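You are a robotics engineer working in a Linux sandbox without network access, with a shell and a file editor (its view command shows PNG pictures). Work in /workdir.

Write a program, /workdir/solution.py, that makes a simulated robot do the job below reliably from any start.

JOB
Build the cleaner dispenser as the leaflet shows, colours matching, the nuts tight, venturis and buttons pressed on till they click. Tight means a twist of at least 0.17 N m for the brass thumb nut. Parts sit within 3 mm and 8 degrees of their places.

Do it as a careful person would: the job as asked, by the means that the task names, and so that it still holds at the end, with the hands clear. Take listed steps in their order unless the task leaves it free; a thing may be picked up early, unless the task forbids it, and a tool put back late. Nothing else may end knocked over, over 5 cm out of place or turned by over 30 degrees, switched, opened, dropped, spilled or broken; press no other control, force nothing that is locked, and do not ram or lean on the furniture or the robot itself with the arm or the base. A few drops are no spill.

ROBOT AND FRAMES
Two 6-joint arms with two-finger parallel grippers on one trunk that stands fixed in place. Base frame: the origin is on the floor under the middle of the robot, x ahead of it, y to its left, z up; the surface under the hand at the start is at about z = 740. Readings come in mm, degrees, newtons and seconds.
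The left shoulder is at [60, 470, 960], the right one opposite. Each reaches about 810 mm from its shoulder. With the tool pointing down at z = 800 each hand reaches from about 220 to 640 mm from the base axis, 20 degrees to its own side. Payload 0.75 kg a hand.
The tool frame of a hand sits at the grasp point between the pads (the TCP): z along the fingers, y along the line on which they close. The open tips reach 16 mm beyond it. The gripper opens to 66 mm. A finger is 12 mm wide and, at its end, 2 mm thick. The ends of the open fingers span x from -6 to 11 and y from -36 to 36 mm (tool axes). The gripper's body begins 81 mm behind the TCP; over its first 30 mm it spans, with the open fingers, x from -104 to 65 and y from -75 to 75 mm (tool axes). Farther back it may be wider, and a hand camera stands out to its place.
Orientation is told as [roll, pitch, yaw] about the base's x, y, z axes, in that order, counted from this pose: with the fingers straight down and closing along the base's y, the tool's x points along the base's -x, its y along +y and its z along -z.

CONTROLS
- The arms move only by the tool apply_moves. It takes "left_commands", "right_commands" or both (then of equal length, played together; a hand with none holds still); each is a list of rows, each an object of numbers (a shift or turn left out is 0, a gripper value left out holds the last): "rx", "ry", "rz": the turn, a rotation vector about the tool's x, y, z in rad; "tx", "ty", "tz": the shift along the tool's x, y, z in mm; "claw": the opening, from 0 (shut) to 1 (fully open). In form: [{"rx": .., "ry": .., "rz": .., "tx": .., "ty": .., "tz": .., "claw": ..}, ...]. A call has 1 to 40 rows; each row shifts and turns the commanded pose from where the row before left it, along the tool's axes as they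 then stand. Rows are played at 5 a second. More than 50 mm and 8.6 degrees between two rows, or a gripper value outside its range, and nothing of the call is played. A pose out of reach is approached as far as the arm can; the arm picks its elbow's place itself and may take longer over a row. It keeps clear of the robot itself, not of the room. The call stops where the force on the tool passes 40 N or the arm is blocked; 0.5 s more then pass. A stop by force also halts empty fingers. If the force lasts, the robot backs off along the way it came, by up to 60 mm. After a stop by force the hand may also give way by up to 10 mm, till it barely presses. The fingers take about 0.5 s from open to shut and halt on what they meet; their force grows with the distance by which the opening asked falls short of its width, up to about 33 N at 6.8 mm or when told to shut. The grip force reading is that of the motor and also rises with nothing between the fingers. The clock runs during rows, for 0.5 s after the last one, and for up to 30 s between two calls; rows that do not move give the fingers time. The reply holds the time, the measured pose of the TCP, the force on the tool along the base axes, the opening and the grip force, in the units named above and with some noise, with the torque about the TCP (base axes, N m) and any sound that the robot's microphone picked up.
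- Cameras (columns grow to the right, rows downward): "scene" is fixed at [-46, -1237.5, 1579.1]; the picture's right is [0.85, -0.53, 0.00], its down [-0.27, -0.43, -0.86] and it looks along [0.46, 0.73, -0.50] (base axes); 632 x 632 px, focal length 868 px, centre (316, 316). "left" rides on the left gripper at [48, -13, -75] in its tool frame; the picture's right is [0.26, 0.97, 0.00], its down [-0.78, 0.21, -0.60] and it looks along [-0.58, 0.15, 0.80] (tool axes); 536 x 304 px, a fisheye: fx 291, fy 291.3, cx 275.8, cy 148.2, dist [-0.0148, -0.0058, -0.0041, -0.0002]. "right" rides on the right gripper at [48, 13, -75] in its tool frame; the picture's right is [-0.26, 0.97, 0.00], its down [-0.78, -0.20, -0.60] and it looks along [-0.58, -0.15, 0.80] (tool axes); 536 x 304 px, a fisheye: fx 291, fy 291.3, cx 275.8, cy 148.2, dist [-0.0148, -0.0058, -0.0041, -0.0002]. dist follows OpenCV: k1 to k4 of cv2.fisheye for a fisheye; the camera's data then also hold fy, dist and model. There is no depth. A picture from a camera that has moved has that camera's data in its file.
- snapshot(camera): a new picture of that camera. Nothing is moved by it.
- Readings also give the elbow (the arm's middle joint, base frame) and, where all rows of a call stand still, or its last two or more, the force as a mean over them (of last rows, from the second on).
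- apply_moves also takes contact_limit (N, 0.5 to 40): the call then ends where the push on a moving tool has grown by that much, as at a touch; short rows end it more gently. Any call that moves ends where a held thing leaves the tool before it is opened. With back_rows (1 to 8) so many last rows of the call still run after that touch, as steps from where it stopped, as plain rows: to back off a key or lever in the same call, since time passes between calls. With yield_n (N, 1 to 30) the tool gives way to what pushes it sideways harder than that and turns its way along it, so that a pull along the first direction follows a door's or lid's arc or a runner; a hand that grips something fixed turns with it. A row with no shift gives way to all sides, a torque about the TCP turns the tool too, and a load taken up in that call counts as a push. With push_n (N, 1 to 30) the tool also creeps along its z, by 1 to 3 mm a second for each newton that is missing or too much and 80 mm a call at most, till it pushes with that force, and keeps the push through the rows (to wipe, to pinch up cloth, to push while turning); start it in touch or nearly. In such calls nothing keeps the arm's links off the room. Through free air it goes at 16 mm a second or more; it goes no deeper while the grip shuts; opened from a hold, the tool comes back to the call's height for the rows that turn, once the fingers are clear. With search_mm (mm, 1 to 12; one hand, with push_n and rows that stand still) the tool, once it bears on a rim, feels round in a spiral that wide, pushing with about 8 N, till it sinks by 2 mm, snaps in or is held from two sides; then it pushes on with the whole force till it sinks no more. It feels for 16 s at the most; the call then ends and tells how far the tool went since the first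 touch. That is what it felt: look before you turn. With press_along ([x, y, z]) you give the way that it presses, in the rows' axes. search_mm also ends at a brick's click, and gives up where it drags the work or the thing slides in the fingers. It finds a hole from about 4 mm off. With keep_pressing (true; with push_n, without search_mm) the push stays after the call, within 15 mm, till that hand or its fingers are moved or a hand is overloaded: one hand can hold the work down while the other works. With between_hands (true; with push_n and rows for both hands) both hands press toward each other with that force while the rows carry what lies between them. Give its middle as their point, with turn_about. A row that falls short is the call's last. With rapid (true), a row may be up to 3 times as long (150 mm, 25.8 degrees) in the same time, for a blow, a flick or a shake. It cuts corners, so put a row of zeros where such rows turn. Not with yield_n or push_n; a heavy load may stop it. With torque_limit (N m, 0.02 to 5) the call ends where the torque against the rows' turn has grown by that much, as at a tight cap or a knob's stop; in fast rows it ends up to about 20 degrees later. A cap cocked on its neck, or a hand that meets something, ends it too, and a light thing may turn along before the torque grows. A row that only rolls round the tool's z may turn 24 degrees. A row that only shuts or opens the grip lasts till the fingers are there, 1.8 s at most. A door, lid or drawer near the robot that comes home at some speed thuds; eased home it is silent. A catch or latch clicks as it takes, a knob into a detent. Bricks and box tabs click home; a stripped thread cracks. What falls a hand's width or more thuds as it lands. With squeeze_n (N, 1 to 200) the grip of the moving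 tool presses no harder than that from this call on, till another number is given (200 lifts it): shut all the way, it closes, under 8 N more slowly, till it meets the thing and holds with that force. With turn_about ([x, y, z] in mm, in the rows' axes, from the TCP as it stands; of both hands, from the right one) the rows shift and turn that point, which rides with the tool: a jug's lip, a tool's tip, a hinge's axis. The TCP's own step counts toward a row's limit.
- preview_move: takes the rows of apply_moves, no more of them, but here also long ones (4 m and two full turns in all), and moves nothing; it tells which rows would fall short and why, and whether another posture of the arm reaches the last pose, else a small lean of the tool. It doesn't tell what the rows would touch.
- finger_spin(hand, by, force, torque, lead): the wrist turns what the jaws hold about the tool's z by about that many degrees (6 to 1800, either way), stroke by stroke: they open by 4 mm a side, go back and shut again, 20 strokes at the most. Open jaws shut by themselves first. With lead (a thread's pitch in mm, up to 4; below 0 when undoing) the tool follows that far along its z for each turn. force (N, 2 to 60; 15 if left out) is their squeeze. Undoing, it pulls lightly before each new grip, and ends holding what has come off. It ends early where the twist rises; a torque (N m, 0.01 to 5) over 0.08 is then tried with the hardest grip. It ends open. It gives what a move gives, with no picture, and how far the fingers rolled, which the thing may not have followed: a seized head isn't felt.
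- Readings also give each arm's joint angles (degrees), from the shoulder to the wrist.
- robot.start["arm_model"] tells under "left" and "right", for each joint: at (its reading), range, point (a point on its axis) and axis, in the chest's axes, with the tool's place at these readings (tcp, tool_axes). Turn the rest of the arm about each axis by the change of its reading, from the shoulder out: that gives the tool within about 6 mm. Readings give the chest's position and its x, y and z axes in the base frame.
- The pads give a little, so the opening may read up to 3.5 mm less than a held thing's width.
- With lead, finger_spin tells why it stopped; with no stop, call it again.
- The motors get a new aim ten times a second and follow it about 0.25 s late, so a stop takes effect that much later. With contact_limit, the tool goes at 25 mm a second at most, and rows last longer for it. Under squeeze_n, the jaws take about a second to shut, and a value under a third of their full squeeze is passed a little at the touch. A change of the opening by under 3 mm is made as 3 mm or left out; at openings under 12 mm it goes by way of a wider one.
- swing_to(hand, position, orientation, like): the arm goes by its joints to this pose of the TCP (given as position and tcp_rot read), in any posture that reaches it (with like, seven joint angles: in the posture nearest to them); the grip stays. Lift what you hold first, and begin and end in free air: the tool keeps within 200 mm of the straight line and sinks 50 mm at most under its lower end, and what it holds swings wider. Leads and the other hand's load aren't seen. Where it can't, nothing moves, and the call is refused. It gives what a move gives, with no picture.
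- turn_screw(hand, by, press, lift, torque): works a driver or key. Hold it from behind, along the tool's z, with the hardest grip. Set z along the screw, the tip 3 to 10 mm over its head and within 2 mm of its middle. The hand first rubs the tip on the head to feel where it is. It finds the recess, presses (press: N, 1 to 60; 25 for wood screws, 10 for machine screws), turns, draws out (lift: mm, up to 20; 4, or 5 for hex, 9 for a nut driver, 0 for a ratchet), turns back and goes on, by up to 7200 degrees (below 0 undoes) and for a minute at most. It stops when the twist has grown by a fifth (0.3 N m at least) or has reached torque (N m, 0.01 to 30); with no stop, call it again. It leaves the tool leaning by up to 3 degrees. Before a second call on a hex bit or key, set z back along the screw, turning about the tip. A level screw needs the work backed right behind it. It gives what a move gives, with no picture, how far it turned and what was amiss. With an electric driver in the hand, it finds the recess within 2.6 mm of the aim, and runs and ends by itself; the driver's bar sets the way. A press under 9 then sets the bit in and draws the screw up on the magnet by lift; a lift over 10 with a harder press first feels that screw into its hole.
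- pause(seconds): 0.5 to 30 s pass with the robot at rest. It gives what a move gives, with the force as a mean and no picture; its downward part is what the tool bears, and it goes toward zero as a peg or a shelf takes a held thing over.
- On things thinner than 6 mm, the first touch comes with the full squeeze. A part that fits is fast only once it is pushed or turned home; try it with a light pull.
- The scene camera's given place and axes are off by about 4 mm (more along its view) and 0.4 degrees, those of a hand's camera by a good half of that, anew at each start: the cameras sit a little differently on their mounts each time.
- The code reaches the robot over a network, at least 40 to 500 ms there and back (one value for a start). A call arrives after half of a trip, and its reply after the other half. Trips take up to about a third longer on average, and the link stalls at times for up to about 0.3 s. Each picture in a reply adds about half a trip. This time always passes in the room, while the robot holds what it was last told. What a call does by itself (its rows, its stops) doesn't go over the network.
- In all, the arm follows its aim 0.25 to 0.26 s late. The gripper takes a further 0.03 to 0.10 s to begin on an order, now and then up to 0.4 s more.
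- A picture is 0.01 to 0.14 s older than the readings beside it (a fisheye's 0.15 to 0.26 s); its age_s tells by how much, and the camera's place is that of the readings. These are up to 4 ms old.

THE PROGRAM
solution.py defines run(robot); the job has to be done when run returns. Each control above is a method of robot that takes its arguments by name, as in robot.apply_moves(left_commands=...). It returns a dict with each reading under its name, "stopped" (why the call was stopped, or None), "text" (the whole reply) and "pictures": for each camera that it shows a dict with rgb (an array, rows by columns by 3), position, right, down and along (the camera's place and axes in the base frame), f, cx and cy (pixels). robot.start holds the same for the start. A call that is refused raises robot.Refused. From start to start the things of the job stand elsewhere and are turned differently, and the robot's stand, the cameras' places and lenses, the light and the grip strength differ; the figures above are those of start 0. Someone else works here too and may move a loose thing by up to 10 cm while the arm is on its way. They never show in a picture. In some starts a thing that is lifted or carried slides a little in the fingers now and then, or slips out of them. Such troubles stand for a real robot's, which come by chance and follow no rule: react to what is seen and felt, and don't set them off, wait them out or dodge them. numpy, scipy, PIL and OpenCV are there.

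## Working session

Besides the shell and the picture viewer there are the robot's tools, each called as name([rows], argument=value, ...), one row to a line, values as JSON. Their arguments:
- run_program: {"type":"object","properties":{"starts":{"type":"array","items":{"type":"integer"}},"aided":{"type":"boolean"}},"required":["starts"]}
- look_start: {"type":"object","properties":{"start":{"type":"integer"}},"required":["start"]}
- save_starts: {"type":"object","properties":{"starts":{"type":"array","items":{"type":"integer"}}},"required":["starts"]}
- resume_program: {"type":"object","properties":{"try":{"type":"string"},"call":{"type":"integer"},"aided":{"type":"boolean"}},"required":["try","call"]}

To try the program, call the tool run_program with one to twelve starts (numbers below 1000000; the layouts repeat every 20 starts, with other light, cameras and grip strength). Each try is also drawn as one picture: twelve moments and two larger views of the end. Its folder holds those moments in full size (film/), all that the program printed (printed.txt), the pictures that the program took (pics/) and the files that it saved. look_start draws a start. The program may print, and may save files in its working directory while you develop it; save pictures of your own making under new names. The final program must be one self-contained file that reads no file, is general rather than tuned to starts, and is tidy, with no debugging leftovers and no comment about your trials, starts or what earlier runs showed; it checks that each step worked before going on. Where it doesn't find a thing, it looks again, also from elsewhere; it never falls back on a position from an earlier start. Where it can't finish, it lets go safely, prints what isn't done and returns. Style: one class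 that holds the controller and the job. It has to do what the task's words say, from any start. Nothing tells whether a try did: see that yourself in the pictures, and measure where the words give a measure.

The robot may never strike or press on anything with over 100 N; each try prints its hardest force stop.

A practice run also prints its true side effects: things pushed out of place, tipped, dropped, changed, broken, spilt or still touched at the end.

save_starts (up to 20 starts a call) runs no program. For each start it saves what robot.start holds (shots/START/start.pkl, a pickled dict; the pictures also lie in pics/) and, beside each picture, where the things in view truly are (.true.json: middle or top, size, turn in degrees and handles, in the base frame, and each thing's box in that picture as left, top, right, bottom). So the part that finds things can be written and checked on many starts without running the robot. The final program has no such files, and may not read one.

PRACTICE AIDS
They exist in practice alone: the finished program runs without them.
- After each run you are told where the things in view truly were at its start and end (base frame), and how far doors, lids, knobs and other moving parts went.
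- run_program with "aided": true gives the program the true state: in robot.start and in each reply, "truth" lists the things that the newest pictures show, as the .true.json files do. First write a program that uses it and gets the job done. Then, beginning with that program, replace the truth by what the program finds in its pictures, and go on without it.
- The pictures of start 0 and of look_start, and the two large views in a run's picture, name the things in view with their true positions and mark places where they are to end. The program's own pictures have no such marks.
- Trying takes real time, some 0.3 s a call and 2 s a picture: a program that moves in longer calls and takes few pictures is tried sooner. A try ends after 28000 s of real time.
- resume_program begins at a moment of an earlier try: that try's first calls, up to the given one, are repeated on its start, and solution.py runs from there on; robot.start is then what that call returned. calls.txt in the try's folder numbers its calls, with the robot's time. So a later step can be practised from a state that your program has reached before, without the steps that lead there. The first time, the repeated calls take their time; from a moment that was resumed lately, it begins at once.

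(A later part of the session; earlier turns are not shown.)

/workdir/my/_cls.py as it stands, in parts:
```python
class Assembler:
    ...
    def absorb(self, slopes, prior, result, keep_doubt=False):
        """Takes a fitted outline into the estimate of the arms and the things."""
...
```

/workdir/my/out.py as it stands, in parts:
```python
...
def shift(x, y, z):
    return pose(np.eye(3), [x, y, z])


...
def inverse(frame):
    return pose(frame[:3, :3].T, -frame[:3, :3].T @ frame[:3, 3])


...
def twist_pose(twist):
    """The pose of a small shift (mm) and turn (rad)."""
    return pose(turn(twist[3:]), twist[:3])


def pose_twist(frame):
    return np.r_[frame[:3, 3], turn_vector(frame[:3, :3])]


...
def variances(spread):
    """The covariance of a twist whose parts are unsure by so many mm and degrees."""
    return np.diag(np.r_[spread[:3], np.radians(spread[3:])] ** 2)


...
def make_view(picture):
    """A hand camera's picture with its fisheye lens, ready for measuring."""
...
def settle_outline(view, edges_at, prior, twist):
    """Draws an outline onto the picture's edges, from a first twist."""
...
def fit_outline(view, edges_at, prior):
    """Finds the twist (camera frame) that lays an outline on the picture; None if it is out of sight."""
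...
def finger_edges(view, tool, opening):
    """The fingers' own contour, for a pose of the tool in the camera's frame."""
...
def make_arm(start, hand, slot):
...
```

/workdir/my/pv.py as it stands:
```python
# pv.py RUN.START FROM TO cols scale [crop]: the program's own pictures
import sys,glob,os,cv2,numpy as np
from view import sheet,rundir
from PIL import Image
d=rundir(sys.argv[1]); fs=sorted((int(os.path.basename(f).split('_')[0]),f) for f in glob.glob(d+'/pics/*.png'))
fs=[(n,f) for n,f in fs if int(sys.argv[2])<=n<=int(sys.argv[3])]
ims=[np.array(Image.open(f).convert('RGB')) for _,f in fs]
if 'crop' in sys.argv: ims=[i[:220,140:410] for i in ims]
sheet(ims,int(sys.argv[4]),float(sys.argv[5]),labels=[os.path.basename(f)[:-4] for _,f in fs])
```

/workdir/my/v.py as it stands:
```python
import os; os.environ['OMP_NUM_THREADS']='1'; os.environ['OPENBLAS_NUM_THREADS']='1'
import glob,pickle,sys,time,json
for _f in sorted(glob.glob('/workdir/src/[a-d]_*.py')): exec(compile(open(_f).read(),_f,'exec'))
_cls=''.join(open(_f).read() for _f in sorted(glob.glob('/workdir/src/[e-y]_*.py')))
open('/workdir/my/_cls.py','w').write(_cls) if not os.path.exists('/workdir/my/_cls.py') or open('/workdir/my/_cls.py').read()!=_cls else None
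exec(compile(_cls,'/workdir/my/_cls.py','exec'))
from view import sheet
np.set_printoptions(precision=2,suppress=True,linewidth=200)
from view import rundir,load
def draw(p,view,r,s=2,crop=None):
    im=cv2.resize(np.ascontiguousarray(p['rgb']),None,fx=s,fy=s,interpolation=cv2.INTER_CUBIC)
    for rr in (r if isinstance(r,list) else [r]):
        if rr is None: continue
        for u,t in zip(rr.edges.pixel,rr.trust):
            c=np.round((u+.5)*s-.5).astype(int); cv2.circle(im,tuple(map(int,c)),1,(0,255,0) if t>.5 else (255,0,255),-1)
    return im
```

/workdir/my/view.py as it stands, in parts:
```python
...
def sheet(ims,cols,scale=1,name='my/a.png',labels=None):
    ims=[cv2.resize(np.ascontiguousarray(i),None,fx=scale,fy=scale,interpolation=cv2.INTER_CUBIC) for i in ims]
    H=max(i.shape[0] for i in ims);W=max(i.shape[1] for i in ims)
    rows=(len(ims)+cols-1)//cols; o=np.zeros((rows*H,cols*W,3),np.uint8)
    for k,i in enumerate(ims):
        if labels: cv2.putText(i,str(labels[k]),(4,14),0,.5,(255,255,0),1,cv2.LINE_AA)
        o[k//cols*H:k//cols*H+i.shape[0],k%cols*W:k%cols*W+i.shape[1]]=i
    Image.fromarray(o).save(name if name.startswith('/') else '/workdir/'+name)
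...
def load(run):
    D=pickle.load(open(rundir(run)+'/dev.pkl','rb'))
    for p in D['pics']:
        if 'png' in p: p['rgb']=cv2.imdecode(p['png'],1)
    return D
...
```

```bash
cd /workdir; sed -n 1,26p runs/063_start401/log.txt | cut -c1-200; sed -n 347,470p runs/063_start401/log.txt | cut -c1-200; cat my/view.py; ls my
```

```text
[0 0s] STEP get_ready
[8 15s]   see 0 chassis steel (0.82, 399, 0.0) d(tool) [-0.9, -2.3, 2.6]
[8 15s]   found [554.8, -2.2, 740.0, -82.6, 0.0]
[10 18s]   see 1 chassis steel (0.8, 400, 0.2) d(tool) [0.1, -0.2, 0.0]
[12 21s]   see 2 chassis steel (0.81, 379, 0.7) d(tool) [-0.8, 0.1, 0.1]
[14 25s]   see 3 chassis steel (0.78, 437, 1.2) d(tool) [0.6, 0.6, -0.3]
[16 32s]   see 4 chassis steel (0.78, 462, 0.1) d(tool) [0.0, -0.2, 0.0]
[18 36s]   see 5 chassis steel (0.8, 317, 0.8) d(tool) [-0.4, -0.1, -0.1]
[20 40s]   see 6 venturi white (0.84, 66, 0.1) d(tool) [0.7, -1.4, 0.0]
[20 40s]   see 6 venturi white (0.76, 70, 0.3) d(tool) [0.5, -0.6, 0.2]
[20 40s]   see 6 venturi white (0.74, 75, 0.1) d(tool) [0.7, -0.9, 0.1]
[20 40s]   see 6 piston green (0.86, 51, 0.3) d(tool) [1.0, -1.4, 0.1]
[22 44s]   see 7 piston red (0.76, 53, 0.2) d(tool) [0.6, -1.0, 0.1]
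[22 44s]   see 7 tip yellow None d(tool) [0.0, 0.0, 0.0]
[22 44s]   see 7 tip yellow None d(tool) [0.0, 0.0, 0.0]
[24 47s]   see 8 rack black (0.68, 60, 0.2) d(tool) [2.5, -0.2, 0.4]
[24 47s]   see 8 piston blue (0.7, 50, 0.1) d(tool) [0.9, -0.4, 0.0]
[24 47s]   see 8 tip purple (0.69, 21, 0.1) d(tool) [-0.7, -0.4, -0.0]
[24 47s]   see 8 tip orange (0.71, 20, 0.3) d(tool) [0.1, -1.6, 0.3]
[30 57s]   see 11 tip yellow (0.72, 21, 0.1) d(tool) [-0.5, -0.7, 0.3]
[30 57s]   surveyed to pic 12 missing ['cover black', 'nut brass', 'nut brass', 'spring wire', 'spring wire', 'spring wire', 'button red', 'button blue', 'button green']
[33 65s]   see 12 chassis steel (0.79, 380, 0.5) d(tool) [15.3, 7.0, -5.7]
[35 69s]   see 13 chassis steel (0.79, 368, 10.1) d(tool) [-0.9, 2.4, 0.5]
[37 72s]   see 14 chassis steel (0.78, 383, 6.3) d(tool) [-3.0, -0.5, -0.3]
[39 76s]   see 15 chassis steel (0.73, 483, 35.4) d(tool) [3.9, -0.3, 1.0]
[41 80s]   see 16 chassis steel (0.78, 366, 10.1) d(tool) [0.8, 2.0, 0.2]
[570 874s]   lose nut brass [540.2, -173.8, 752.1, -59.5, 89.2] pic 100
[572 878s]   see 101 nut brass (0.72, 29, 0.2) d(tool) [-0.1, -0.0, 0.1]
[572 878s] pick right button green [604.3, -313.5, 740.0, 0.0, 0.0] tilt 0 w 30.7 cost 0.1
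[575 884s]     settle miss [0.1, -0.3, 0.8]
[576 884s]   see 102 button green (0.83, 64, 3.1) d(tool) [-0.2, 2.0, -0.6]
[579 888s]     settle miss [-0.1, -0.1, 0.1]
[580 889s]   held 29.6 pt [3.5, 0.0, 12.1]
[580 889s] set_down [545.0, -300.0, 739.5, -90.0, 0.0]
[583 894s]     settle miss [-0.2, -0.1, -2.0]
[584 894s]   see 103 button green (0.73, 59, 1.0) d(tool) [-0.0, 2.1, -0.1]
[587 897s]     settle miss [-0.2, 0.0, -0.0]
[589 899s]     settle miss [1.4, -0.4, 1.6]
[592 903s]   see 104 button green (0.82, 66, 1.0) d(tool) [0.0, -0.2, -0.5]
[592 903s]   lies [546.5, -300.6, 740.0, -0.1, 0.0]
[592 903s] rake cover [672.3, -333.5, 740.0, 90.2, 0.0] [-50.2, -0.2, 0.0]
[595 910s]     settle miss [2.7, -1.0, 3.0]
[596 910s]   see 105 cover black (0.86, 108, 0.9) d(tool) [0.6, 1.1, -0.0]
[599 913s]     settle miss [1.6, 0.5, 1.4]
[601 920s]   lose cover black [621.6, -332.8, 740.0, 89.9, 0.0] pic 105
[601 920s] seek cover black [621.6, -332.8, 740.0]
[603 924s]   see 106 cover black (0.79, 197, 0.1) d(tool) [4.6, 0.5, -1.2]
[603 924s]   lose cover black [615.4, -333.3, 740.0, 90.8, 0.0] pic 106
[605 927s]   see 107 cover black (0.82, 177, 0.0) d(tool) [2.8, -0.2, -0.8]
[605 927s] pick right cover black [616.1, -332.8, 740.0, 90.8, 0.0] tilt 0 w 52 cost 6.0
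[608 935s]     settle miss [-3.2, 2.8, -0.7]
[609 935s]   see 108 cover black (0.79, 188, 7.3) d(tool) [2.9, -0.8, -1.0]
[612 939s]     settle miss [-1.3, 0.4, -0.4]
[613 940s]   held 51.5 pt [4.0, 0.0, 11.6]
[616 949s]     settle miss [-0.3, -0.5, -1.7] rel [0.5, -0.2, 46.0, 1.0, 1.3, 0.4]
[617 949s]   see 109 cover black (0.75, 226, 34.8) d(tool) [-0.2, 1.2, 0.3]
[617 949s]   see 109 chassis steel (0.54, 96, 4.7) d(tool) [0.7, -0.8, 0.3]
[620 952s]     settle miss [0.3, -0.5, -0.2] rel [0.4, 0.3, 41.5, 0.4, 0.8, 0.1]
[622 954s]     settle miss [0.2, -0.3, -0.2] rel [0.3, 0.2, 32.5, -0.1, -0.1, 0.0]
[624 956s]     settle miss [0.3, -0.8, -0.7] rel [0.8, 0.3, 22.8, 0.0, -0.0, -0.1]
[626 958s]     settle miss [0.5, -0.3, -0.0] rel [0.3, 0.5, 13.8, 0.0, -0.0, -0.2]
[628 960s]     settle miss [0.3, -1.3, -1.3] rel [1.3, 0.3, 3.5, 0.0, -0.0, -0.0]
[630 962s]     settle miss [1.4, 0.7, 2.8] rel [-0.8, 1.4, 1.3, 0.1, -0.0, -0.0]
[630 962s]   leaving [-0.8, 1.4, 1.3, 0.1, -0.0, -0.0]
[635 968s]   see 110 chassis steel (0.62, 248, 9.7) d(tool) [0.7, -0.7, -1.0]
[635 968s]   see 110 cover black (0.83, 129, 0.8) d(tool) [-0.2, -0.2, -0.4]
[635 968s]   left cover black [-0.2, 0.2, 0.3, 0.1, 0.3, -0.3]
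[635 968s] CK install_cover_black_0.0 pic 111
[635 968s] STEP install_nut_brass_-110.0
[635 968s] pick right nut brass [614.8, -174.6, 740.0, 0.0, 0.0] tilt 16 w 24.0 cost 3.1
[638 976s]     settle miss [1.8, -0.0, 2.1]
[639 976s]   see 111 nut brass (0.75, 39, 0.8) d(tool) [0.4, 1.3, -0.0]
[642 980s]     settle miss [0.2, 0.5, 1.1]
[643 981s]   held 23.8 pt [4.3, 0.0, 12.9]
[646 990s]     settle miss [0.9, -0.8, -0.9] rel [0.8, 1.0, 17.7, 1.3, 2.0, -0.3]
[647 990s]   see 112 nut brass (0.59, 32, 21.6) d(tool) [-0.4, 1.0, 0.7]
[647 990s]   see 112 chassis steel (0.69, 81, 1.4) d(tool) [0.4, 0.1, -0.1]
[650 993s]     settle miss [-0.9, 0.2, 0.3] rel [0.4, -1.1, 12.9, 0.8, 1.5, 0.2]
[653 996s]     settle miss [-0.7, -0.3, -0.1] rel [0.9, -0.9, 12.5, 0.7, 1.5, 0.1]
[655 997s]     settle miss [0.4, 0.1, 1.0] rel [0.5, 0.2, 4.6, 0.2, 0.4, -0.0]
[657 999s]     settle miss [0.5, -0.5, 0.5] rel [0.6, 0.5, -1.0, -0.1, -0.4, -0.0]
[657 999s]   leaving [0.6, 0.5, -1.0, -0.1, -0.4, -0.0]
[662 1005s]   see 113 chassis steel (0.54, 54, 1.8) d(tool) [0.3, 0.1, -0.1]
[662 1005s]   see 113 nut brass (0.72, 36, 2.7) d(tool) [1.0, -0.1, -0.3]
[662 1005s]   left nut brass [0.9, -0.3, -0.1, 0.6, 0.2, 0.0]
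[666 1018s]     settle miss [-1.5, 0.5, -2.6]
[667 1018s]   see 114 chassis steel (0.62, 281, 1.1) d(tool) [-0.2, -0.2, -0.1]
[670 1022s]   see 115 nut brass (0.76, 42, 0.9) d(tool) [0.1, -0.7, -0.7]
[673 1025s]     settle miss [-1.0, 2.0, -0.8]
[676 1028s]     settle miss [-0.2, 0.2, 0.0]
[679 1032s]     nut [-109.1, 46.6, 54.0] chassis [288.3, -11.4, 740.0, -91.4, 0.1] in tool [3.2, -0.2, 11.9]
[680 1042s]     turned to -162.1 lim 0.17 Tz 0.17 open 23.4 in tool [3.4, 0.4, 11.1] [-1.1, 2.1, -0.3]
[687 1054s]   see 116 nut brass (0.77, 42, 0.3) d(tool) [-0.5, -0.2, 0.3]
[690 1057s]     settle miss [-0.4, 0.8, -0.1]
[693 1060s]     nut [-109.1, 46.6, 53.7] chassis [288.4, -11.0, 740.0, -91.3, 0.1] in tool [3.8, -0.1, 11.8]
[694 1072s]     turned to -161.6 lim 0.17 Tz 0.16 open 23.8 in tool [3.8, 0.3, 11.0] [1.0, -0.9, -0.4]
[701 1084s]   see 117 nut brass (0.82, 47, 0.2) d(tool) [-0.1, -0.1, 0.5]
[704 1086s]     settle miss [-0.2, 0.3, 0.1]
[707 1090s]     nut [-109.1, 46.6, 53.3] chassis [288.4, -10.9, 740.0, -91.3, 0.1] in tool [3.1, -0.8, 11.9]
[708 1100s]     turned to -162.2 lim 0.17 Tz 0.16 open 23.8 in tool [3.8, 0.1, 11.1] [-1.1, -0.2, 1.0]
[715 1112s]   see 118 nut brass (0.79, 45, 0.8) d(tool) [-0.4, 0.5, 0.9]
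[718 1115s]     settle miss [-0.4, 0.8, -0.2]
[721 1119s]     nut [-109.1, 46.6, 52.5] chassis [288.1, -10.7, 740.0, -91.2, 0.1] in tool [4.7, -0.4, 11.9]
[722 1130s]     turned to -162.2 lim 0.17 Tz 0.13 open 23.8 in tool [4.5, 0.1, 10.9] [-2.0, 2.8, -0.2]
[729 1141s]   see 119 nut brass (0.78, 44, 0.7) d(tool) [0.0, 0.2, 1.1]
[732 1144s]     settle miss [0.6, -0.4, 0.0]
[735 1148s]     nut [-109.1, 46.5, 51.5] chassis [288.0, -10.8, 740.0, -91.2, 0.1] in tool [3.3, -0.2, 12.1]
[736 1159s]     turned to -161.8 lim 0.17 Tz 0.14 open 23.4 in tool [3.3, 0.3, 11.1] [-0.4, 0.0, -0.1]
[743 1171s]   see 120 nut brass (0.77, 43, 0.9) d(tool) [-0.1, -0.2, 1.2]
[746 1174s]     settle miss [-0.2, -0.4, 0.2]
[749 1178s]     nut [-109.1, 46.5, 50.5] chassis [288.1, -10.6, 740.0, -91.2, 0.1] in tool [2.1, -0.1, 12.2]
[750 1189s]     turned to -162.7 lim 0.17 Tz 0.15 open 23.4 in tool [2.2, 0.5, 11.2] [1.1, -1.8, 0.5]
[757 1201s]   see 121 nut brass (0.73, 40, 0.5) d(tool) [0.1, -0.5, 0.7]
[760 1204s]     settle miss [0.2, 0.1, 0.2]
[763 1208s]     nut [-109.0, 46.5, 49.9] chassis [288.4, -10.5, 740.0, -91.3, 0.1] in tool [3.2, 0.3, 11.8]
[764 1218s] apply_moves | stopped in row 36 (left hand): the torque grew by the amount asked; the commanded pose is now the measured one | stopped in row 36 (left hand): the torque grew by the amount 
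[764 1218s]     turned to -114.9 lim 0.17 Tz -0.36 open 23.4 in tool [4.9, 0.7, 11.5] [-1.1, 2.4, 0.3]
[771 1226s]   see 122 nut brass (0.74, 46, 1.3) d(tool) [1.3, 0.3, 0.9]
[774 1229s]     settle miss [0.6, -0.6, 0.3]
[777 1233s]     nut [-109.1, 46.5, 49.0] chassis [287.9, -9.9, 740.0, -91.1, 0.1] in tool [5.5, -0.3, 12.2]
[778 1240s] apply_moves | stopped in row 21 (left hand): the torque grew by the amount asked; the commanded pose is now the measured one | stopped in row 21 (left hand): the torque grew by the amount 
[778 1240s]     turned to 0.6 lim 0.26 Tz -0.05 open 23.4 in tool [7.0, -0.7, 12.4] [-2.1, 3.5, -0.2]
[782 1245s] CK install_nut_brass_-110.0 pic 123
[782 1245s] STEP install_nut_brass_110.0
[783 1258s] pick right nut brass [541.0, -173.5, 751.8, -58.6, 89.0] tilt 90 w 13.639999999999999 cost 5.1
[786 1265s]     settle miss [-0.9, 0.8, 0.7]
[787 1265s]   see 123 nut brass (0.64, 38, 0.4) d(tool) [-0.4, 0.2, -0.2]
[790 1269s]     settle miss [-0.1, 0.4, 0.1]
[791 1270s]   held 13.7 pt [3.7, 0.0, 12.1]
[791 1270s] set_down [481.5, -174.2, 751.6, -58.6, 89.0]
[794 1275s]     settle miss [-0.2, -0.2, -1.7]
[795 1275s]   see 124 nut brass (0.53, 34, 4.6) d(tool) [2.5, 0.7, 1.2]
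[798 1278s]     settle miss [-0.0, -0.5, -0.3]
[800 1280s]     settle miss [0.3, -0.9, -0.3]
[802 1284s]   lose nut brass [481.8, -175.1, 740.0, -65.8, 0.0] pic 124
[802 1284s]   lies False
[802 1284s] seek nut brass [481.8, -175.1, 740.0]
[804 1287s]   see 125 nut brass (0.75, 34, 0.2) d(tool) [0.0, 0.1, -0.0]
[804 1287s]   lose nut brass [480.9, -175.2, 751.9, -58.8, 89.6] pic 125
[806 1291s]   see 126 nut brass (0.74, 34, 0.1) d(tool) [-0.1, 0.1, 0.1]
[806 1291s] pick right nut brass [481.2, -175.1, 752.0, -59.2, 89.7] tilt -50 w 24.0 cost 22.7
[809 1299s]     settle miss [-0.4, 6.4, 4.2]
[810 1299s]   see 127 nut brass (0.59, 32, 9.8) d(tool) [4.0, -0.4, -3.1]
[813 1303s]     settle miss [-0.0, 1.5, 1.6]
[816 1306s]     settle miss [-0.3, 0.4, 0.4]
[817 1307s]   held 23.4 pt [4.3, 0.0, 12.0]
[817 1307s] set_down [484.9, -181.4, 741.1, -59.4, 9.7]
[820 1315s]     settle miss [10.2, -3.0, 7.1]
[821 1315s]   see 128 nut brass (0.58, 44, 24.7) d(tool) [0.6, 1.0, -0.4]
[824 1318s]     settle miss [1.8, -0.6, 1.1]
import sys,pickle,numpy as np,cv2
from PIL import Image
def sheet(ims,cols,scale=1,name='my/a.png',labels=None):
    ims=[cv2.resize(np.ascontiguousarray(i),None,fx=scale,fy=scale,interpolation=cv2.INTER_CUBIC) for i in ims]
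    H=max(i.shape[0] for i in ims);W=max(i.shape[1] for i in ims)
    rows=(len(ims)+cols-1)//cols; o=np.zeros((rows*H,cols*W,3),np.uint8)
    for k,i in enumerate(ims):
        if labels: cv2.putText(i,str(labels[k]),(4,14),0,.5,(255,255,0),1,cv2.LINE_AA)
        o[k//cols*H:k//cols*H+i.shape[0],k%cols*W:k%cols*W+i.shape[1]]=i
    Image.fromarray(o).save(name if name.startswith('/') else '/workdir/'+name)
import glob
def rundir(run):
    r,_,s=str(run).partition('.'); return glob.glob(f'/workdir/runs/{int(r):03d}_start{s or "*"}')[0]
def load(run):
    D=pickle.load(open(rundir(run)+'/dev.pkl','rb'))
    for p in D['pics']:
        if 'png' in p: p['rgb']=cv2.imdecode(p['png'],1)
    return D
if __name__=='__main__':
    # RUN "[idx]" cols scale [crop] [nofit]
    import glob
    D=load(sys.argv[1])['pics']
    ix=[i%len(D) for i in eval(sys.argv[2]) if i<len(D)]; s=float(sys.argv[4]); ims=[]
    for i in ix:
        im=cv2.resize(np.ascontiguousarray(D[i]['rgb']),None,fx=s,fy=s,interpolation=cv2.INTER_CUBIC)
        if 'nofit' not in sys.argv:
            for px,tr in D[i].get('fits',[]):
                for u,t in zip(px,tr): cv2.circle(im,tuple(map(int,np.round((u+.5)*s-.5))),0 if s<1.5 else 1,(0,255,0) if t>.5 else (255,0,255),-1)
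        if 'crop' in sys.argv: im=im[:int(200*s),int(160*s):int(390*s)]
        ims.append(im)
    sheet(ims,int(sys.argv[3]),1,labels=[f"{i} {D[i].get('tag','')}" for i in ix])
__pycache__
_cls.py
a.png
b.png
ba.py
bench.py
build.py
cam.py
cases.pkl
ch.pkl
ch1.0.pkl
ch1.6.pkl
ch2.2.pkl
clumsy.py
dev.py
dl.sh
drops.py
ed.py
hyp_53.102.pkl
hyp_53.105.pkl
i_job_rake.bak
lg.sh
lib.py
lint.py
masks.pkl
mock.py
models.py
o1.txt
o2.txt
out.py
pv.py
qual.py
rep.py
scene_0.png
scene_12.png
scene_18.png
scene_6.png
sheet.py
slides.py
solution_054.py
solution_058.py
solution_062.py
src_c11_before_tidy
st.py
t1.py
t10.py
t11.py
t12.py
t13.py
t14.py
t15.py
t16.py
t17.py
t18.py
t19.py
t2.py
t20.py
t21.py
t22.py
t23.py
t3.py
t30.py
t31.py
t32.py
t33.py
t4.py
t40.py
t41.py
t42.py
t4b.py
t5.py
t50.py
t51.py
t52.py
t53.py
t54.py
t55.py
t56.py
t57.py
t58.py
t59.py
t6.py
t60.py
t61.py
t62.py
t63.py
t7.py
t8.py
t9.py
tmp.py
truth.py
v.py
view.py
whole.py
```

```bash
cd /workdir/my; cat > t70.py <<'EOF'
from v import *
D=load('63.401'); P=D['pics']
st=D['start']
for hand in ('left','right'):
    a=make_arm(st,hand,0); m0=a.mount
    print(hand, {k:st['pictures'][hand][k] for k in ('f','fy','cx','cy','dist')})
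    for i,p in enumerate(P):
        if p['cam']==hand and (i<25 or i%12==0):
            t=pose_twist(inverse(m0)@p['mount']); print(i,np.r_[t[:3],np.degrees(t[3:])].round(2),p['opening'])
ims=[]
for i in (12,13,15,23,93,103):
    p=P[i]; v=make_view(p); e=finger_edges(v,inverse(p['mount']),p['opening'])
    im=cv2.resize(p['rgb'],None,fx=2,fy=2,interpolation=cv2.INTER_CUBIC)
    for u in e.pixel: cv2.circle(im,tuple(map(int,np.round((u+.5)*2-.5))),1,(0,255,0),-1)
    ims.append(im[:520,180:880])
sheet(ims,3,.75,labels=[12,13,15,23,93,103])
EOF
python3 t70.py
```

```text
left {'f': 291.0, 'fy': 291.3, 'cx': 275.8, 'cy': 148.2, 'dist': array([-0.01, -0.01, -0.  , -0.  ])}
0 [0. 0. 0. 0. 0. 0.] 65.9
1 [ 0.5   0.86  0.43  0.07  0.24 -0.21] 65.9
2 [ 0.36  0.89  0.42  0.09  0.33 -0.21] 65.9
3 [ 0.27  0.9   0.39  0.09  0.37 -0.21] 65.9
4 [ 0.2   0.9   0.41  0.09  0.41 -0.21] 65.9
5 [ 0.17  0.9   0.41  0.09  0.43 -0.22] 65.9
6 [ 0.18  0.89  0.41  0.08  0.43 -0.22] 65.9
7 [ 0.18  0.9   0.4   0.09  0.43 -0.21] 65.9
8 [ 0.21  0.9   0.4   0.08  0.41 -0.22] 65.9
9 [ 0.23  0.92  0.39  0.1   0.39 -0.22] 65.9
10 [ 0.25  0.94  0.39  0.11  0.39 -0.22] 65.9
11 [ 0.24  0.95  0.39  0.12  0.39 -0.22] 65.9
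60 [ 0.23  0.96  0.4   0.13  0.39 -0.21] 65.5
72 [ 0.24  0.95  0.45  0.13  0.39 -0.22] 32.8
84 [ 0.24  0.94  0.46  0.13  0.39 -0.22] 22.6
120 [ 0.24  0.95  0.47  0.14  0.39 -0.22] 37.4
right {'f': 291.0, 'fy': 291.3, 'cx': 275.8, 'cy': 148.2, 'dist': array([-0.01, -0.01, -0.  , -0.  ])}
12 [0. 0. 0. 0. 0. 0.] 65.9
13 [ 0.46  1.93 -0.06  0.12  0.24 -0.07] 65.9
14 [ 0.38  1.59  0.1  -0.11  0.26 -0.08] 65.9
15 [ 0.28  1.52  0.15 -0.15  0.31 -0.07] 65.9
16 [ 0.36  1.4   0.46 -0.17  0.21 -0.13] 65.9
17 [ 0.29  1.24  0.59 -0.25  0.24 -0.14] 65.9
18 [ 0.32  1.35  0.73 -0.15  0.21 -0.15] 65.9
19 [ 0.38  1.31  0.86 -0.15  0.15 -0.17] 65.9
20 [ 0.39  1.3   0.93 -0.15  0.14 -0.17] 65.9
21 [ 0.47  1.28  1.01 -0.15  0.08 -0.18] 65.9
22 [ 0.47  1.27  1.2  -0.14  0.06 -0.2 ] 65.9
23 [ 0.47  1.21  1.31 -0.15  0.03 -0.21] 28.9
24 [ 0.48  1.21  1.32 -0.15  0.03 -0.21] 65.9
36 [ 0.34  1.15  1.95 -0.1   0.01 -0.25] 65.9
48 [ 0.34  1.14  2.3  -0.07 -0.05 -0.28] 43.7
96 [ 0.03  1.06  2.85 -0.03  0.   -0.36] 65.5
108 [-0.45  0.99  3.33 -0.01  0.13 -0.46] 65.9
132 [-1.18  0.85  4.16 -0.    0.29 -0.6 ] 23.0
144 [-1.28  0.86  4.39  0.    0.3  -0.59] 29.2
156 [-1.54  0.82  4.62 -0.    0.35 -0.65] 65.9
168 [-1.77  0.77  4.85 -0.    0.4  -0.7 ] 29.6
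```

View /workdir/my/a.png

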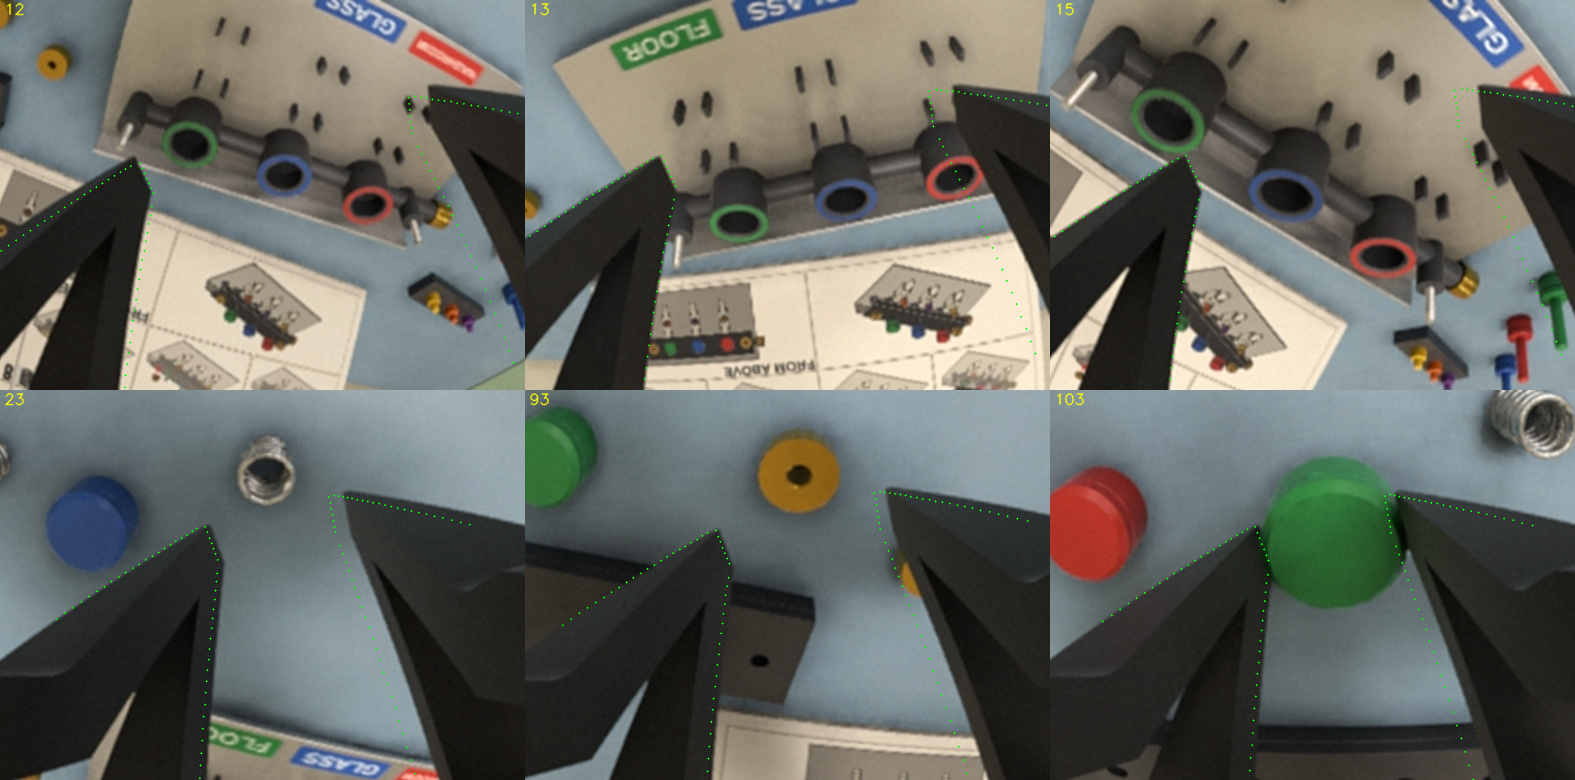

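```bash
cd /workdir/my; ls ../shots | wc -l; ls ../runs/*/dev.pkl | wc -l; cat > t71.py <<'EOF'
from v import *
def trial(p,mount,first,zs=2.5):
    v=make_view(p); v.balance=p.get('balance',np.zeros(3))
    prior=np.diag(np.r_[1.5,1.5,zs,[.005]*3]**2)+variances([0.1]*3+[0.03]*3)
    F=shift(0,0,first)
    r=fit_outline(v,lambda m:finger_edges(v,m@F@inverse(mount),p['opening']),prior)
    t=pose_twist(twist_pose(r.twist)@F); return r.quality,np.r_[t[:3],np.degrees(t[3:])]
if __name__=='__main__':
    D=load('63.401'); P=D['pics']; st=D['start']
    m0=make_arm(st,'right',0).mount
    for i in (12,13,15,23,93):
        for first in (0,-4,-8,-12,4):
            q,t=trial(P[i],m0,first); print(i,first,round(q,2),t)
EOF
python3 t71.py
```

```text
20
109
12 0 0.43 [-0.48 -1.76  0.11 -0.01 -0.25  0.07]
12 -4 0.79 [ 1.62 -0.35 -8.92 -0.08  0.09  0.09]
12 -8 0.79 [ 1.62 -0.34 -8.95 -0.08  0.09  0.09]
12 -12 0.79 [ 1.61 -0.32 -9.   -0.08  0.09  0.09]
12 4 0.42 [-0.51 -1.7   0.39  0.03 -0.27  0.14]
13 0 0.61 [ 3.22 -2.29 -4.29 -0.1  -0.02  0.47]
13 -4 0.79 [ 1.68 -0.46 -8.81 -0.12  0.05  0.06]
13 -8 0.78 [ 1.69 -0.42 -8.83 -0.11  0.05  0.07]
13 -12 0.78 [ 1.69 -0.4  -8.86 -0.1   0.05  0.06]
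13 4 0.46 [-1.22 -2.48  2.68 -0.05 -0.2   0.01]
15 0 0.43 [-0.15 -1.58 -1.33 -0.05 -0.19  0.07]
15 -4 0.8 [ 1.62 -0.36 -8.93 -0.1   0.1   0.09]
15 -8 0.8 [ 1.62 -0.35 -8.96 -0.09  0.09  0.08]
15 -12 0.8 [ 1.62 -0.33 -8.98 -0.09  0.09  0.09]
15 4 0.44 [-0.52 -1.82  0.1  -0.04 -0.21  0.08]
23 0 0.81 [ 1.64 -0.61 -8.53 -0.1   0.09  0.01]
23 -4 0.81 [ 1.63 -0.56 -8.64 -0.09  0.1   0.01]
23 -8 0.81 [ 1.63 -0.52 -8.75 -0.08  0.1   0.  ]
23 -12 0.81 [ 1.63 -0.48 -8.87 -0.08  0.1   0.01]
23 4 0.81 [ 1.63 -0.66 -8.39 -0.09  0.1   0.01]
93 0 0.63 [ 1.65 -0.74 -8.04 -0.11  0.08  0.03]
93 -4 0.63 [ 1.64 -0.69 -8.11 -0.1   0.09  0.03]
93 -8 0.63 [ 1.63 -0.66 -8.19 -0.1   0.09  0.03]
93 -12 0.63 [ 1.61 -0.59 -8.31 -0.08  0.1   0.01]
93 4 0.48 [ 3.   -2.49 -1.65  0.12 -0.11  0.23]
```

```bash
cd /workdir/my; cat > t72.py <<'EOF'
from t71 import *
seen=set(); out=[]
for f in sorted(glob.glob('/workdir/runs/*/dev.pkl'),reverse=True):
    s=f.split('/')[-2].split('start')[1]
    if s in seen: continue
    try: D=pickle.load(open(f,'rb'))
    except Exception as e: continue
    st=D['start']
    if st.get('time',0)>1 or 'arm_model' not in st: continue
    got=0
    for hand in ('left','right'):
        ps=[p for p in D['pics'] if p.get('cam')==hand and 'png' in p and p['opening']>60][:3]
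        if not ps: continue
        got=1; m0=make_arm(st,hand,0).mount
        p=ps[0]; p['rgb']=cv2.imdecode(p['png'],1)
        rs=[trial(p,m0,z,4) for z in (0,-5,5,-10,10)]
        q,t=max(rs,key=lambda r:r[0]); out.append(t)
        print(s,hand,round(q,2),t,'' if rs[0][0]>q-.03 else 'MISSED %.2f'%rs[0][0])
    if got: seen.add(s)
out=np.array(out); print(len(out),out.mean(0),out.std(0),np.abs(out).max(0))
EOF
timeout 550 python3 t72.py > o1.txt; grep -c . o1.txt; grep MISS o1.txt; tail -1 o1.txt; awk '{print $3}' o1.txt | sort | head -8 | tr '\n' ' '
```

```text
104
401 right 0.79 [ 1.62 -0.32 -8.96 -0.08  0.09  0.09] MISSED 0.43
0 right 0.81 [ 0.63 -0.89 -6.92 -0.03  0.02 -0.26] MISSED 0.62
103 [-0.14 -0.01 -0.02 -0.   -0.01 -0.01] [1.3  1.42 2.83 0.1  0.11 0.14] [3.06 4.76 8.96 0.27 0.28 0.33]
-0.01 0.73 0.75 0.78 0.78 0.78 0.78 0.78 
```

```bash
cd /workdir; cat my/ed.py; cp -r src my/src_062; python3 - <<'EOF'
import sys; sys.path.insert(0,'my')
import glob
def sub(f,a,b):
    p=glob.glob('/workdir/src/'+f+'*')[0]; s=open(p).read(); assert s.count(a)==1,(f,s.count(a),a); open(p,'w').write(s.replace(a,b))
sub('c_vision','''def fit_outline(view, edges_at, prior):
    """Finds the twist (camera frame) that lays an outline on the picture; None if it is out of sight."""
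    edges = edges_at(np.eye(4))
''','''def fit_outline(view, edges_at, prior, first=np.zeros(6)):
    """Finds the twist (camera frame) that lays an outline on the picture; None if it is out of sight."""
    edges = edges_at(twist_pose(first))
''')
sub('c_vision','settle_outline(view, edges_at, prior, gain @ start)','settle_outline(view, edges_at, prior, first + gain @ start)')
sub('d_arm','[1.5, 1.5, 2.5], [0.005] * 3','[1.5, 1.5, 3.2], [0.004] * 3')
sub('f_sense','''        result = fit_outline(view, lambda move: finger_edges(view, move @ inverse(arm.mount), arm.opening), prior)
        if result is not None and result.quality > 0.4:
            self.absorb(slopes, prior, result)
''','''        depths = np.outer((0, -1.5, 1.5, -3, 3), prior[2] / np.sqrt(prior[2, 2]))
        results = [fit_outline(view, edges_at, prior, depth) for depth in depths]
        result = max(filter(None, results), key=lambda result: result.quality, default=None)
        if result is not None and result.quality > 0.65:
            self.absorb(slopes, prior, result)
''')
sub('f_sense','''        """Learns from the fingers' outline how the camera sits on the hand."""
        arm = view.arm
''','''        """Learns from the outline of both fingers how the camera sits on the hand."""
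        def edges_at(move):
            return finger_edges(view, move @ inverse(arm.mount), arm.opening)

        arm = view.arm
''')
EOF
for f in runs/*/log.txt; do if ! grep -q DROP $f; then grep -A3 "^setback.*left the tool" $f | grep -E "^setback|  lose" | cut -c1-110 | tr '\n' ' ' | sed "s|^|$f |; s|the held thing left the tool; the commanded pose is now the measured one||; s|\$|\n|"; fi; done | grep setback | cut -c1-260; grep -l "left the tool" runs/*/printed.txt | while read f; do echo $f $(grep "left the tool" $f | cut -c1-50); done | tail -20
```

```text
def sub(p,a,b):
    p='/workdir/'+p; s=open(p).read(); assert s.count(a)==1,(p,a,s.count(a)); open(p,'w').write(s.replace(a,b))
runs/044_start100/log.txt setback: stopped in row 7 (right hand): the held thing left the tool; the commanded pose is now the measured o [556 826s]   lose nut brass [626.8, -317.7, 845.4, 0.5, 0.2] pic 79 
runs/044_start113/log.txt setback: stopped in row 33 (left hand): the held thing left the tool; the commanded pose is now the measured o 
runs/061_start312/log.txt setback: stopped in row 6 (right hand): the held thing left the tool; the commanded pose is now the measured o [465 826s]   lose nut brass [544.3, -256.5, 842.7, 15.0, 0.7] pic 66 
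runs/061_start319/log.txt setback: stopped in row 6 (right hand): the held thing left the tool; the commanded pose is now the measured o [531 832s]   lose nut brass [548.6, -343.8, 844.5, -0.0, 0.6] pic 76 
runs/063_start409/log.txt setback: stopped in row 9 (right hand): the held thing left the tool; the commanded pose is now the measured o [518 783s]   lose nut brass [544.5, -356.2, 771.3, -0.5, 1.3] pic 78 [519 785s]   lose cover black [705.7, -453.5, 740.1, 8
runs/007_start2/printed.txt 16.8 right [505.3, -29.3, 778.6] [-1.4, -34.9, 29
runs/021_start4/printed.txt [65 147s] apply_moves | stopped in row 17 (right h
runs/032_start4/printed.txt [539 998s] swing_to | stopped (right hand): the he RuntimeError: stopped (right hand): the held thing
runs/035_start4/printed.txt [590 1117s] swing_to | stopped (right hand): the h
runs/042_start3/printed.txt [119 289s] apply_moves | stopped in row 13 (left h [132 324s] apply_moves | stopped in row 16 (right
runs/042_start8/printed.txt [92 164s] apply_moves | stopped in row 14 (right h
runs/058_start308/printed.txt setback: stopped in row 6 (right hand): the held t
runs/062_start401/printed.txt setback: stopped in row 7 (right hand): the held t
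runs/062_start409/printed.txt setback: stopped in row 19 (left hand): the held t
```

```bash
cd /workdir; grep -B6 -A8 "^setback.*left the tool" runs/044_start113/log.txt | cut -c1-160; grep -h -B2 "left the tool" runs/042_start3/printed.txt runs/042_start8/printed.txt runs/021_start4/printed.txt| cut -c1-150; ls runs/062_start409/pics | grep png | sort -n | tr '\n' ' ' | cut -c1-900; sed -n 185,215p runs/062_start409/calls.txt | tr '\n' ';'
```

```text
[972 1581s]   see 137 nut brass (0.74, 45, 2.8) d(tool) [-2.2, 0.5, 0.4]
[975 1584s]     settle miss [1.5, -0.8, 0.2]
[978 1587s]     settle miss [0.3, -0.6, 0.3]
[979 1589s]     nut [-109.3, 46.7, 49.3] chassis [295.1, 8.7, 740.0, -111.4, 0.1] in tool [8.6, 0.2, 11.9]
[980 1598s] apply_moves | stopped in row 33 (left hand): the held thing left the tool; the commanded pose is now the measured one | stopped in row 33 (left hand
[980 1598s]     turned to -19.5 lim 0.26 Tz 0.02 open 0.0 in tool [12.8, 1.3, 12.5] [1.7, -1.5, 0.1]
setback: stopped in row 33 (left hand): the held thing left the tool; the commanded pose is now the measured one
[984 1604s] RECOVER [('left', 37.0, None), ('right', 65.6, None)] pic 138
[989 1612s]     settle miss [0.1, -0.4, -0.1]
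[990 1612s]   see 138 chassis steel (0.65, 237, 0.3) d(tool) [7.7, -0.0, -0.2]
[993 1618s]   see 139 nut brass (0.72, 46, 1.4) d(tool) [1.3, -0.8, 0.7]
[996 1622s]     settle miss [-1.4, 1.6, -0.9]
[999 1625s]     settle miss [-0.6, 1.1, 0.3]
[1000 1626s]     nut [-109.3, 46.7, 48.6] chassis [291.0, 14.0, 740.0, -110.0, 0.0] in tool [1.0, 0.5, 11.4]
[1001 1628s] apply_moves | stopped in row 3 (left hand): the torque grew by the amount asked; the commanded pose is now the measured one | stopped in row 3 (lef
[114 277s] drag left 44 0.0 [561.1, -28.8, 739.9, -69.3, 0.1]
[117 283s]     settle miss [4.8, -2.2, 10.1]
[119 289s] apply_moves | stopped in row 13 (left hand): the held thing left the tool; the commanded pose is now the measured one | stopped in row 13 (
--
[127 311s] drag right 24 0.0 [490.2, -35.7, 740.0, -66.7, 0.0]
[130 317s]     settle miss [0.6, 3.5, 6.6]
[132 324s] apply_moves | stopped in row 16 (right hand): the held thing left the tool; the commanded pose is now the measured one | stopped in row 16 
--
[87 154s] drag right 32 0.0 [556.6, -27.0, 740.0, -105.4, 0.0]
[90 158s]     settle miss [2.2, 0.6, 3.0]
[92 164s] apply_moves | stopped in row 14 (right hand): the held thing left the tool; the commanded pose is now the measured one | stopped in row 14 (
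--
setback: the button is not where it was
[60 135s] drag right 28 0.0 [523.5, -23.4, 740.0, -81.0, 0.0]
[65 147s] apply_moves | stopped in row 17 (right hand): the held thing left the tool; the commanded pose is now the measured one | stopped in row 17 (
000_left.png 000_right.png 000_scene.png 010_left.png 013_left.png 015_left.png 018_left.png 021_left.png 024_left.png 026_left.png 029_left.png 031_left.png 034_left.png 036_left.png 039_left.png 043_right.png 045_right.png 048_right.png 050_right.png 053_right.png 055_right.png 058_right.png 060_right.png 063_right.png 069_left.png 079_left.png 088_left.png 093_left.png 102_left.png 112_left.png 116_left.png 126_right.png 148_left.png 152_left.png 161_right.png 180_left.png 182_left.png 184_left.png 188_right.png 190_right.png 196_left.png 206_left.png 208_left.png 210_left.png 212_left.png 214_left.png 217_left.png 219_left.png 221_left.png 223_left.png 225_left.png 227_left.png 230_left.png 232_left.png 234_left.png 236_left.png 238_left.png 240_left.png 243_left.png 245_left.png 247_left.png 249_left.png 252_right.png 255_right.png 257_right.png 259_right.png 261_right.png 263_right
185 333.6 s apply_moves;186 333.7 s snapshot;187 336.9 s apply_moves;188 337.0 s snapshot;189 339.9 s apply_moves;190 340.0 s snapshot;191 343.0 s apply_moves;192 343.1 s snapshot;193 347.0 s apply_moves;194 347.1 s snapshot;195 350.2 s apply_moves;196 350.3 s snapshot;197 354.6 s apply_moves;198 354.7 s snapshot;199 358.8 s apply_moves;200 358.9 s snapshot;201 361.8 s apply_moves;202 361.9 s snapshot;203 364.9 s apply_moves;204 365.0 s snapshot;205 368.0 s apply_moves;206 368.1 s snapshot;207 372.3 s apply_moves;208 372.4 s snapshot;209 375.6 s apply_moves;210 375.7 s snapshot;211 380.0 s apply_moves;212 380.1 s snapshot;213 383.9 s apply_moves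;214 386.5 s apply_moves;215 386.6 s snapshot;
```

```bash
cd /workdir/my; python3 pv.py 62.409 196 212 3 0.95
```

```text
(no output)
```

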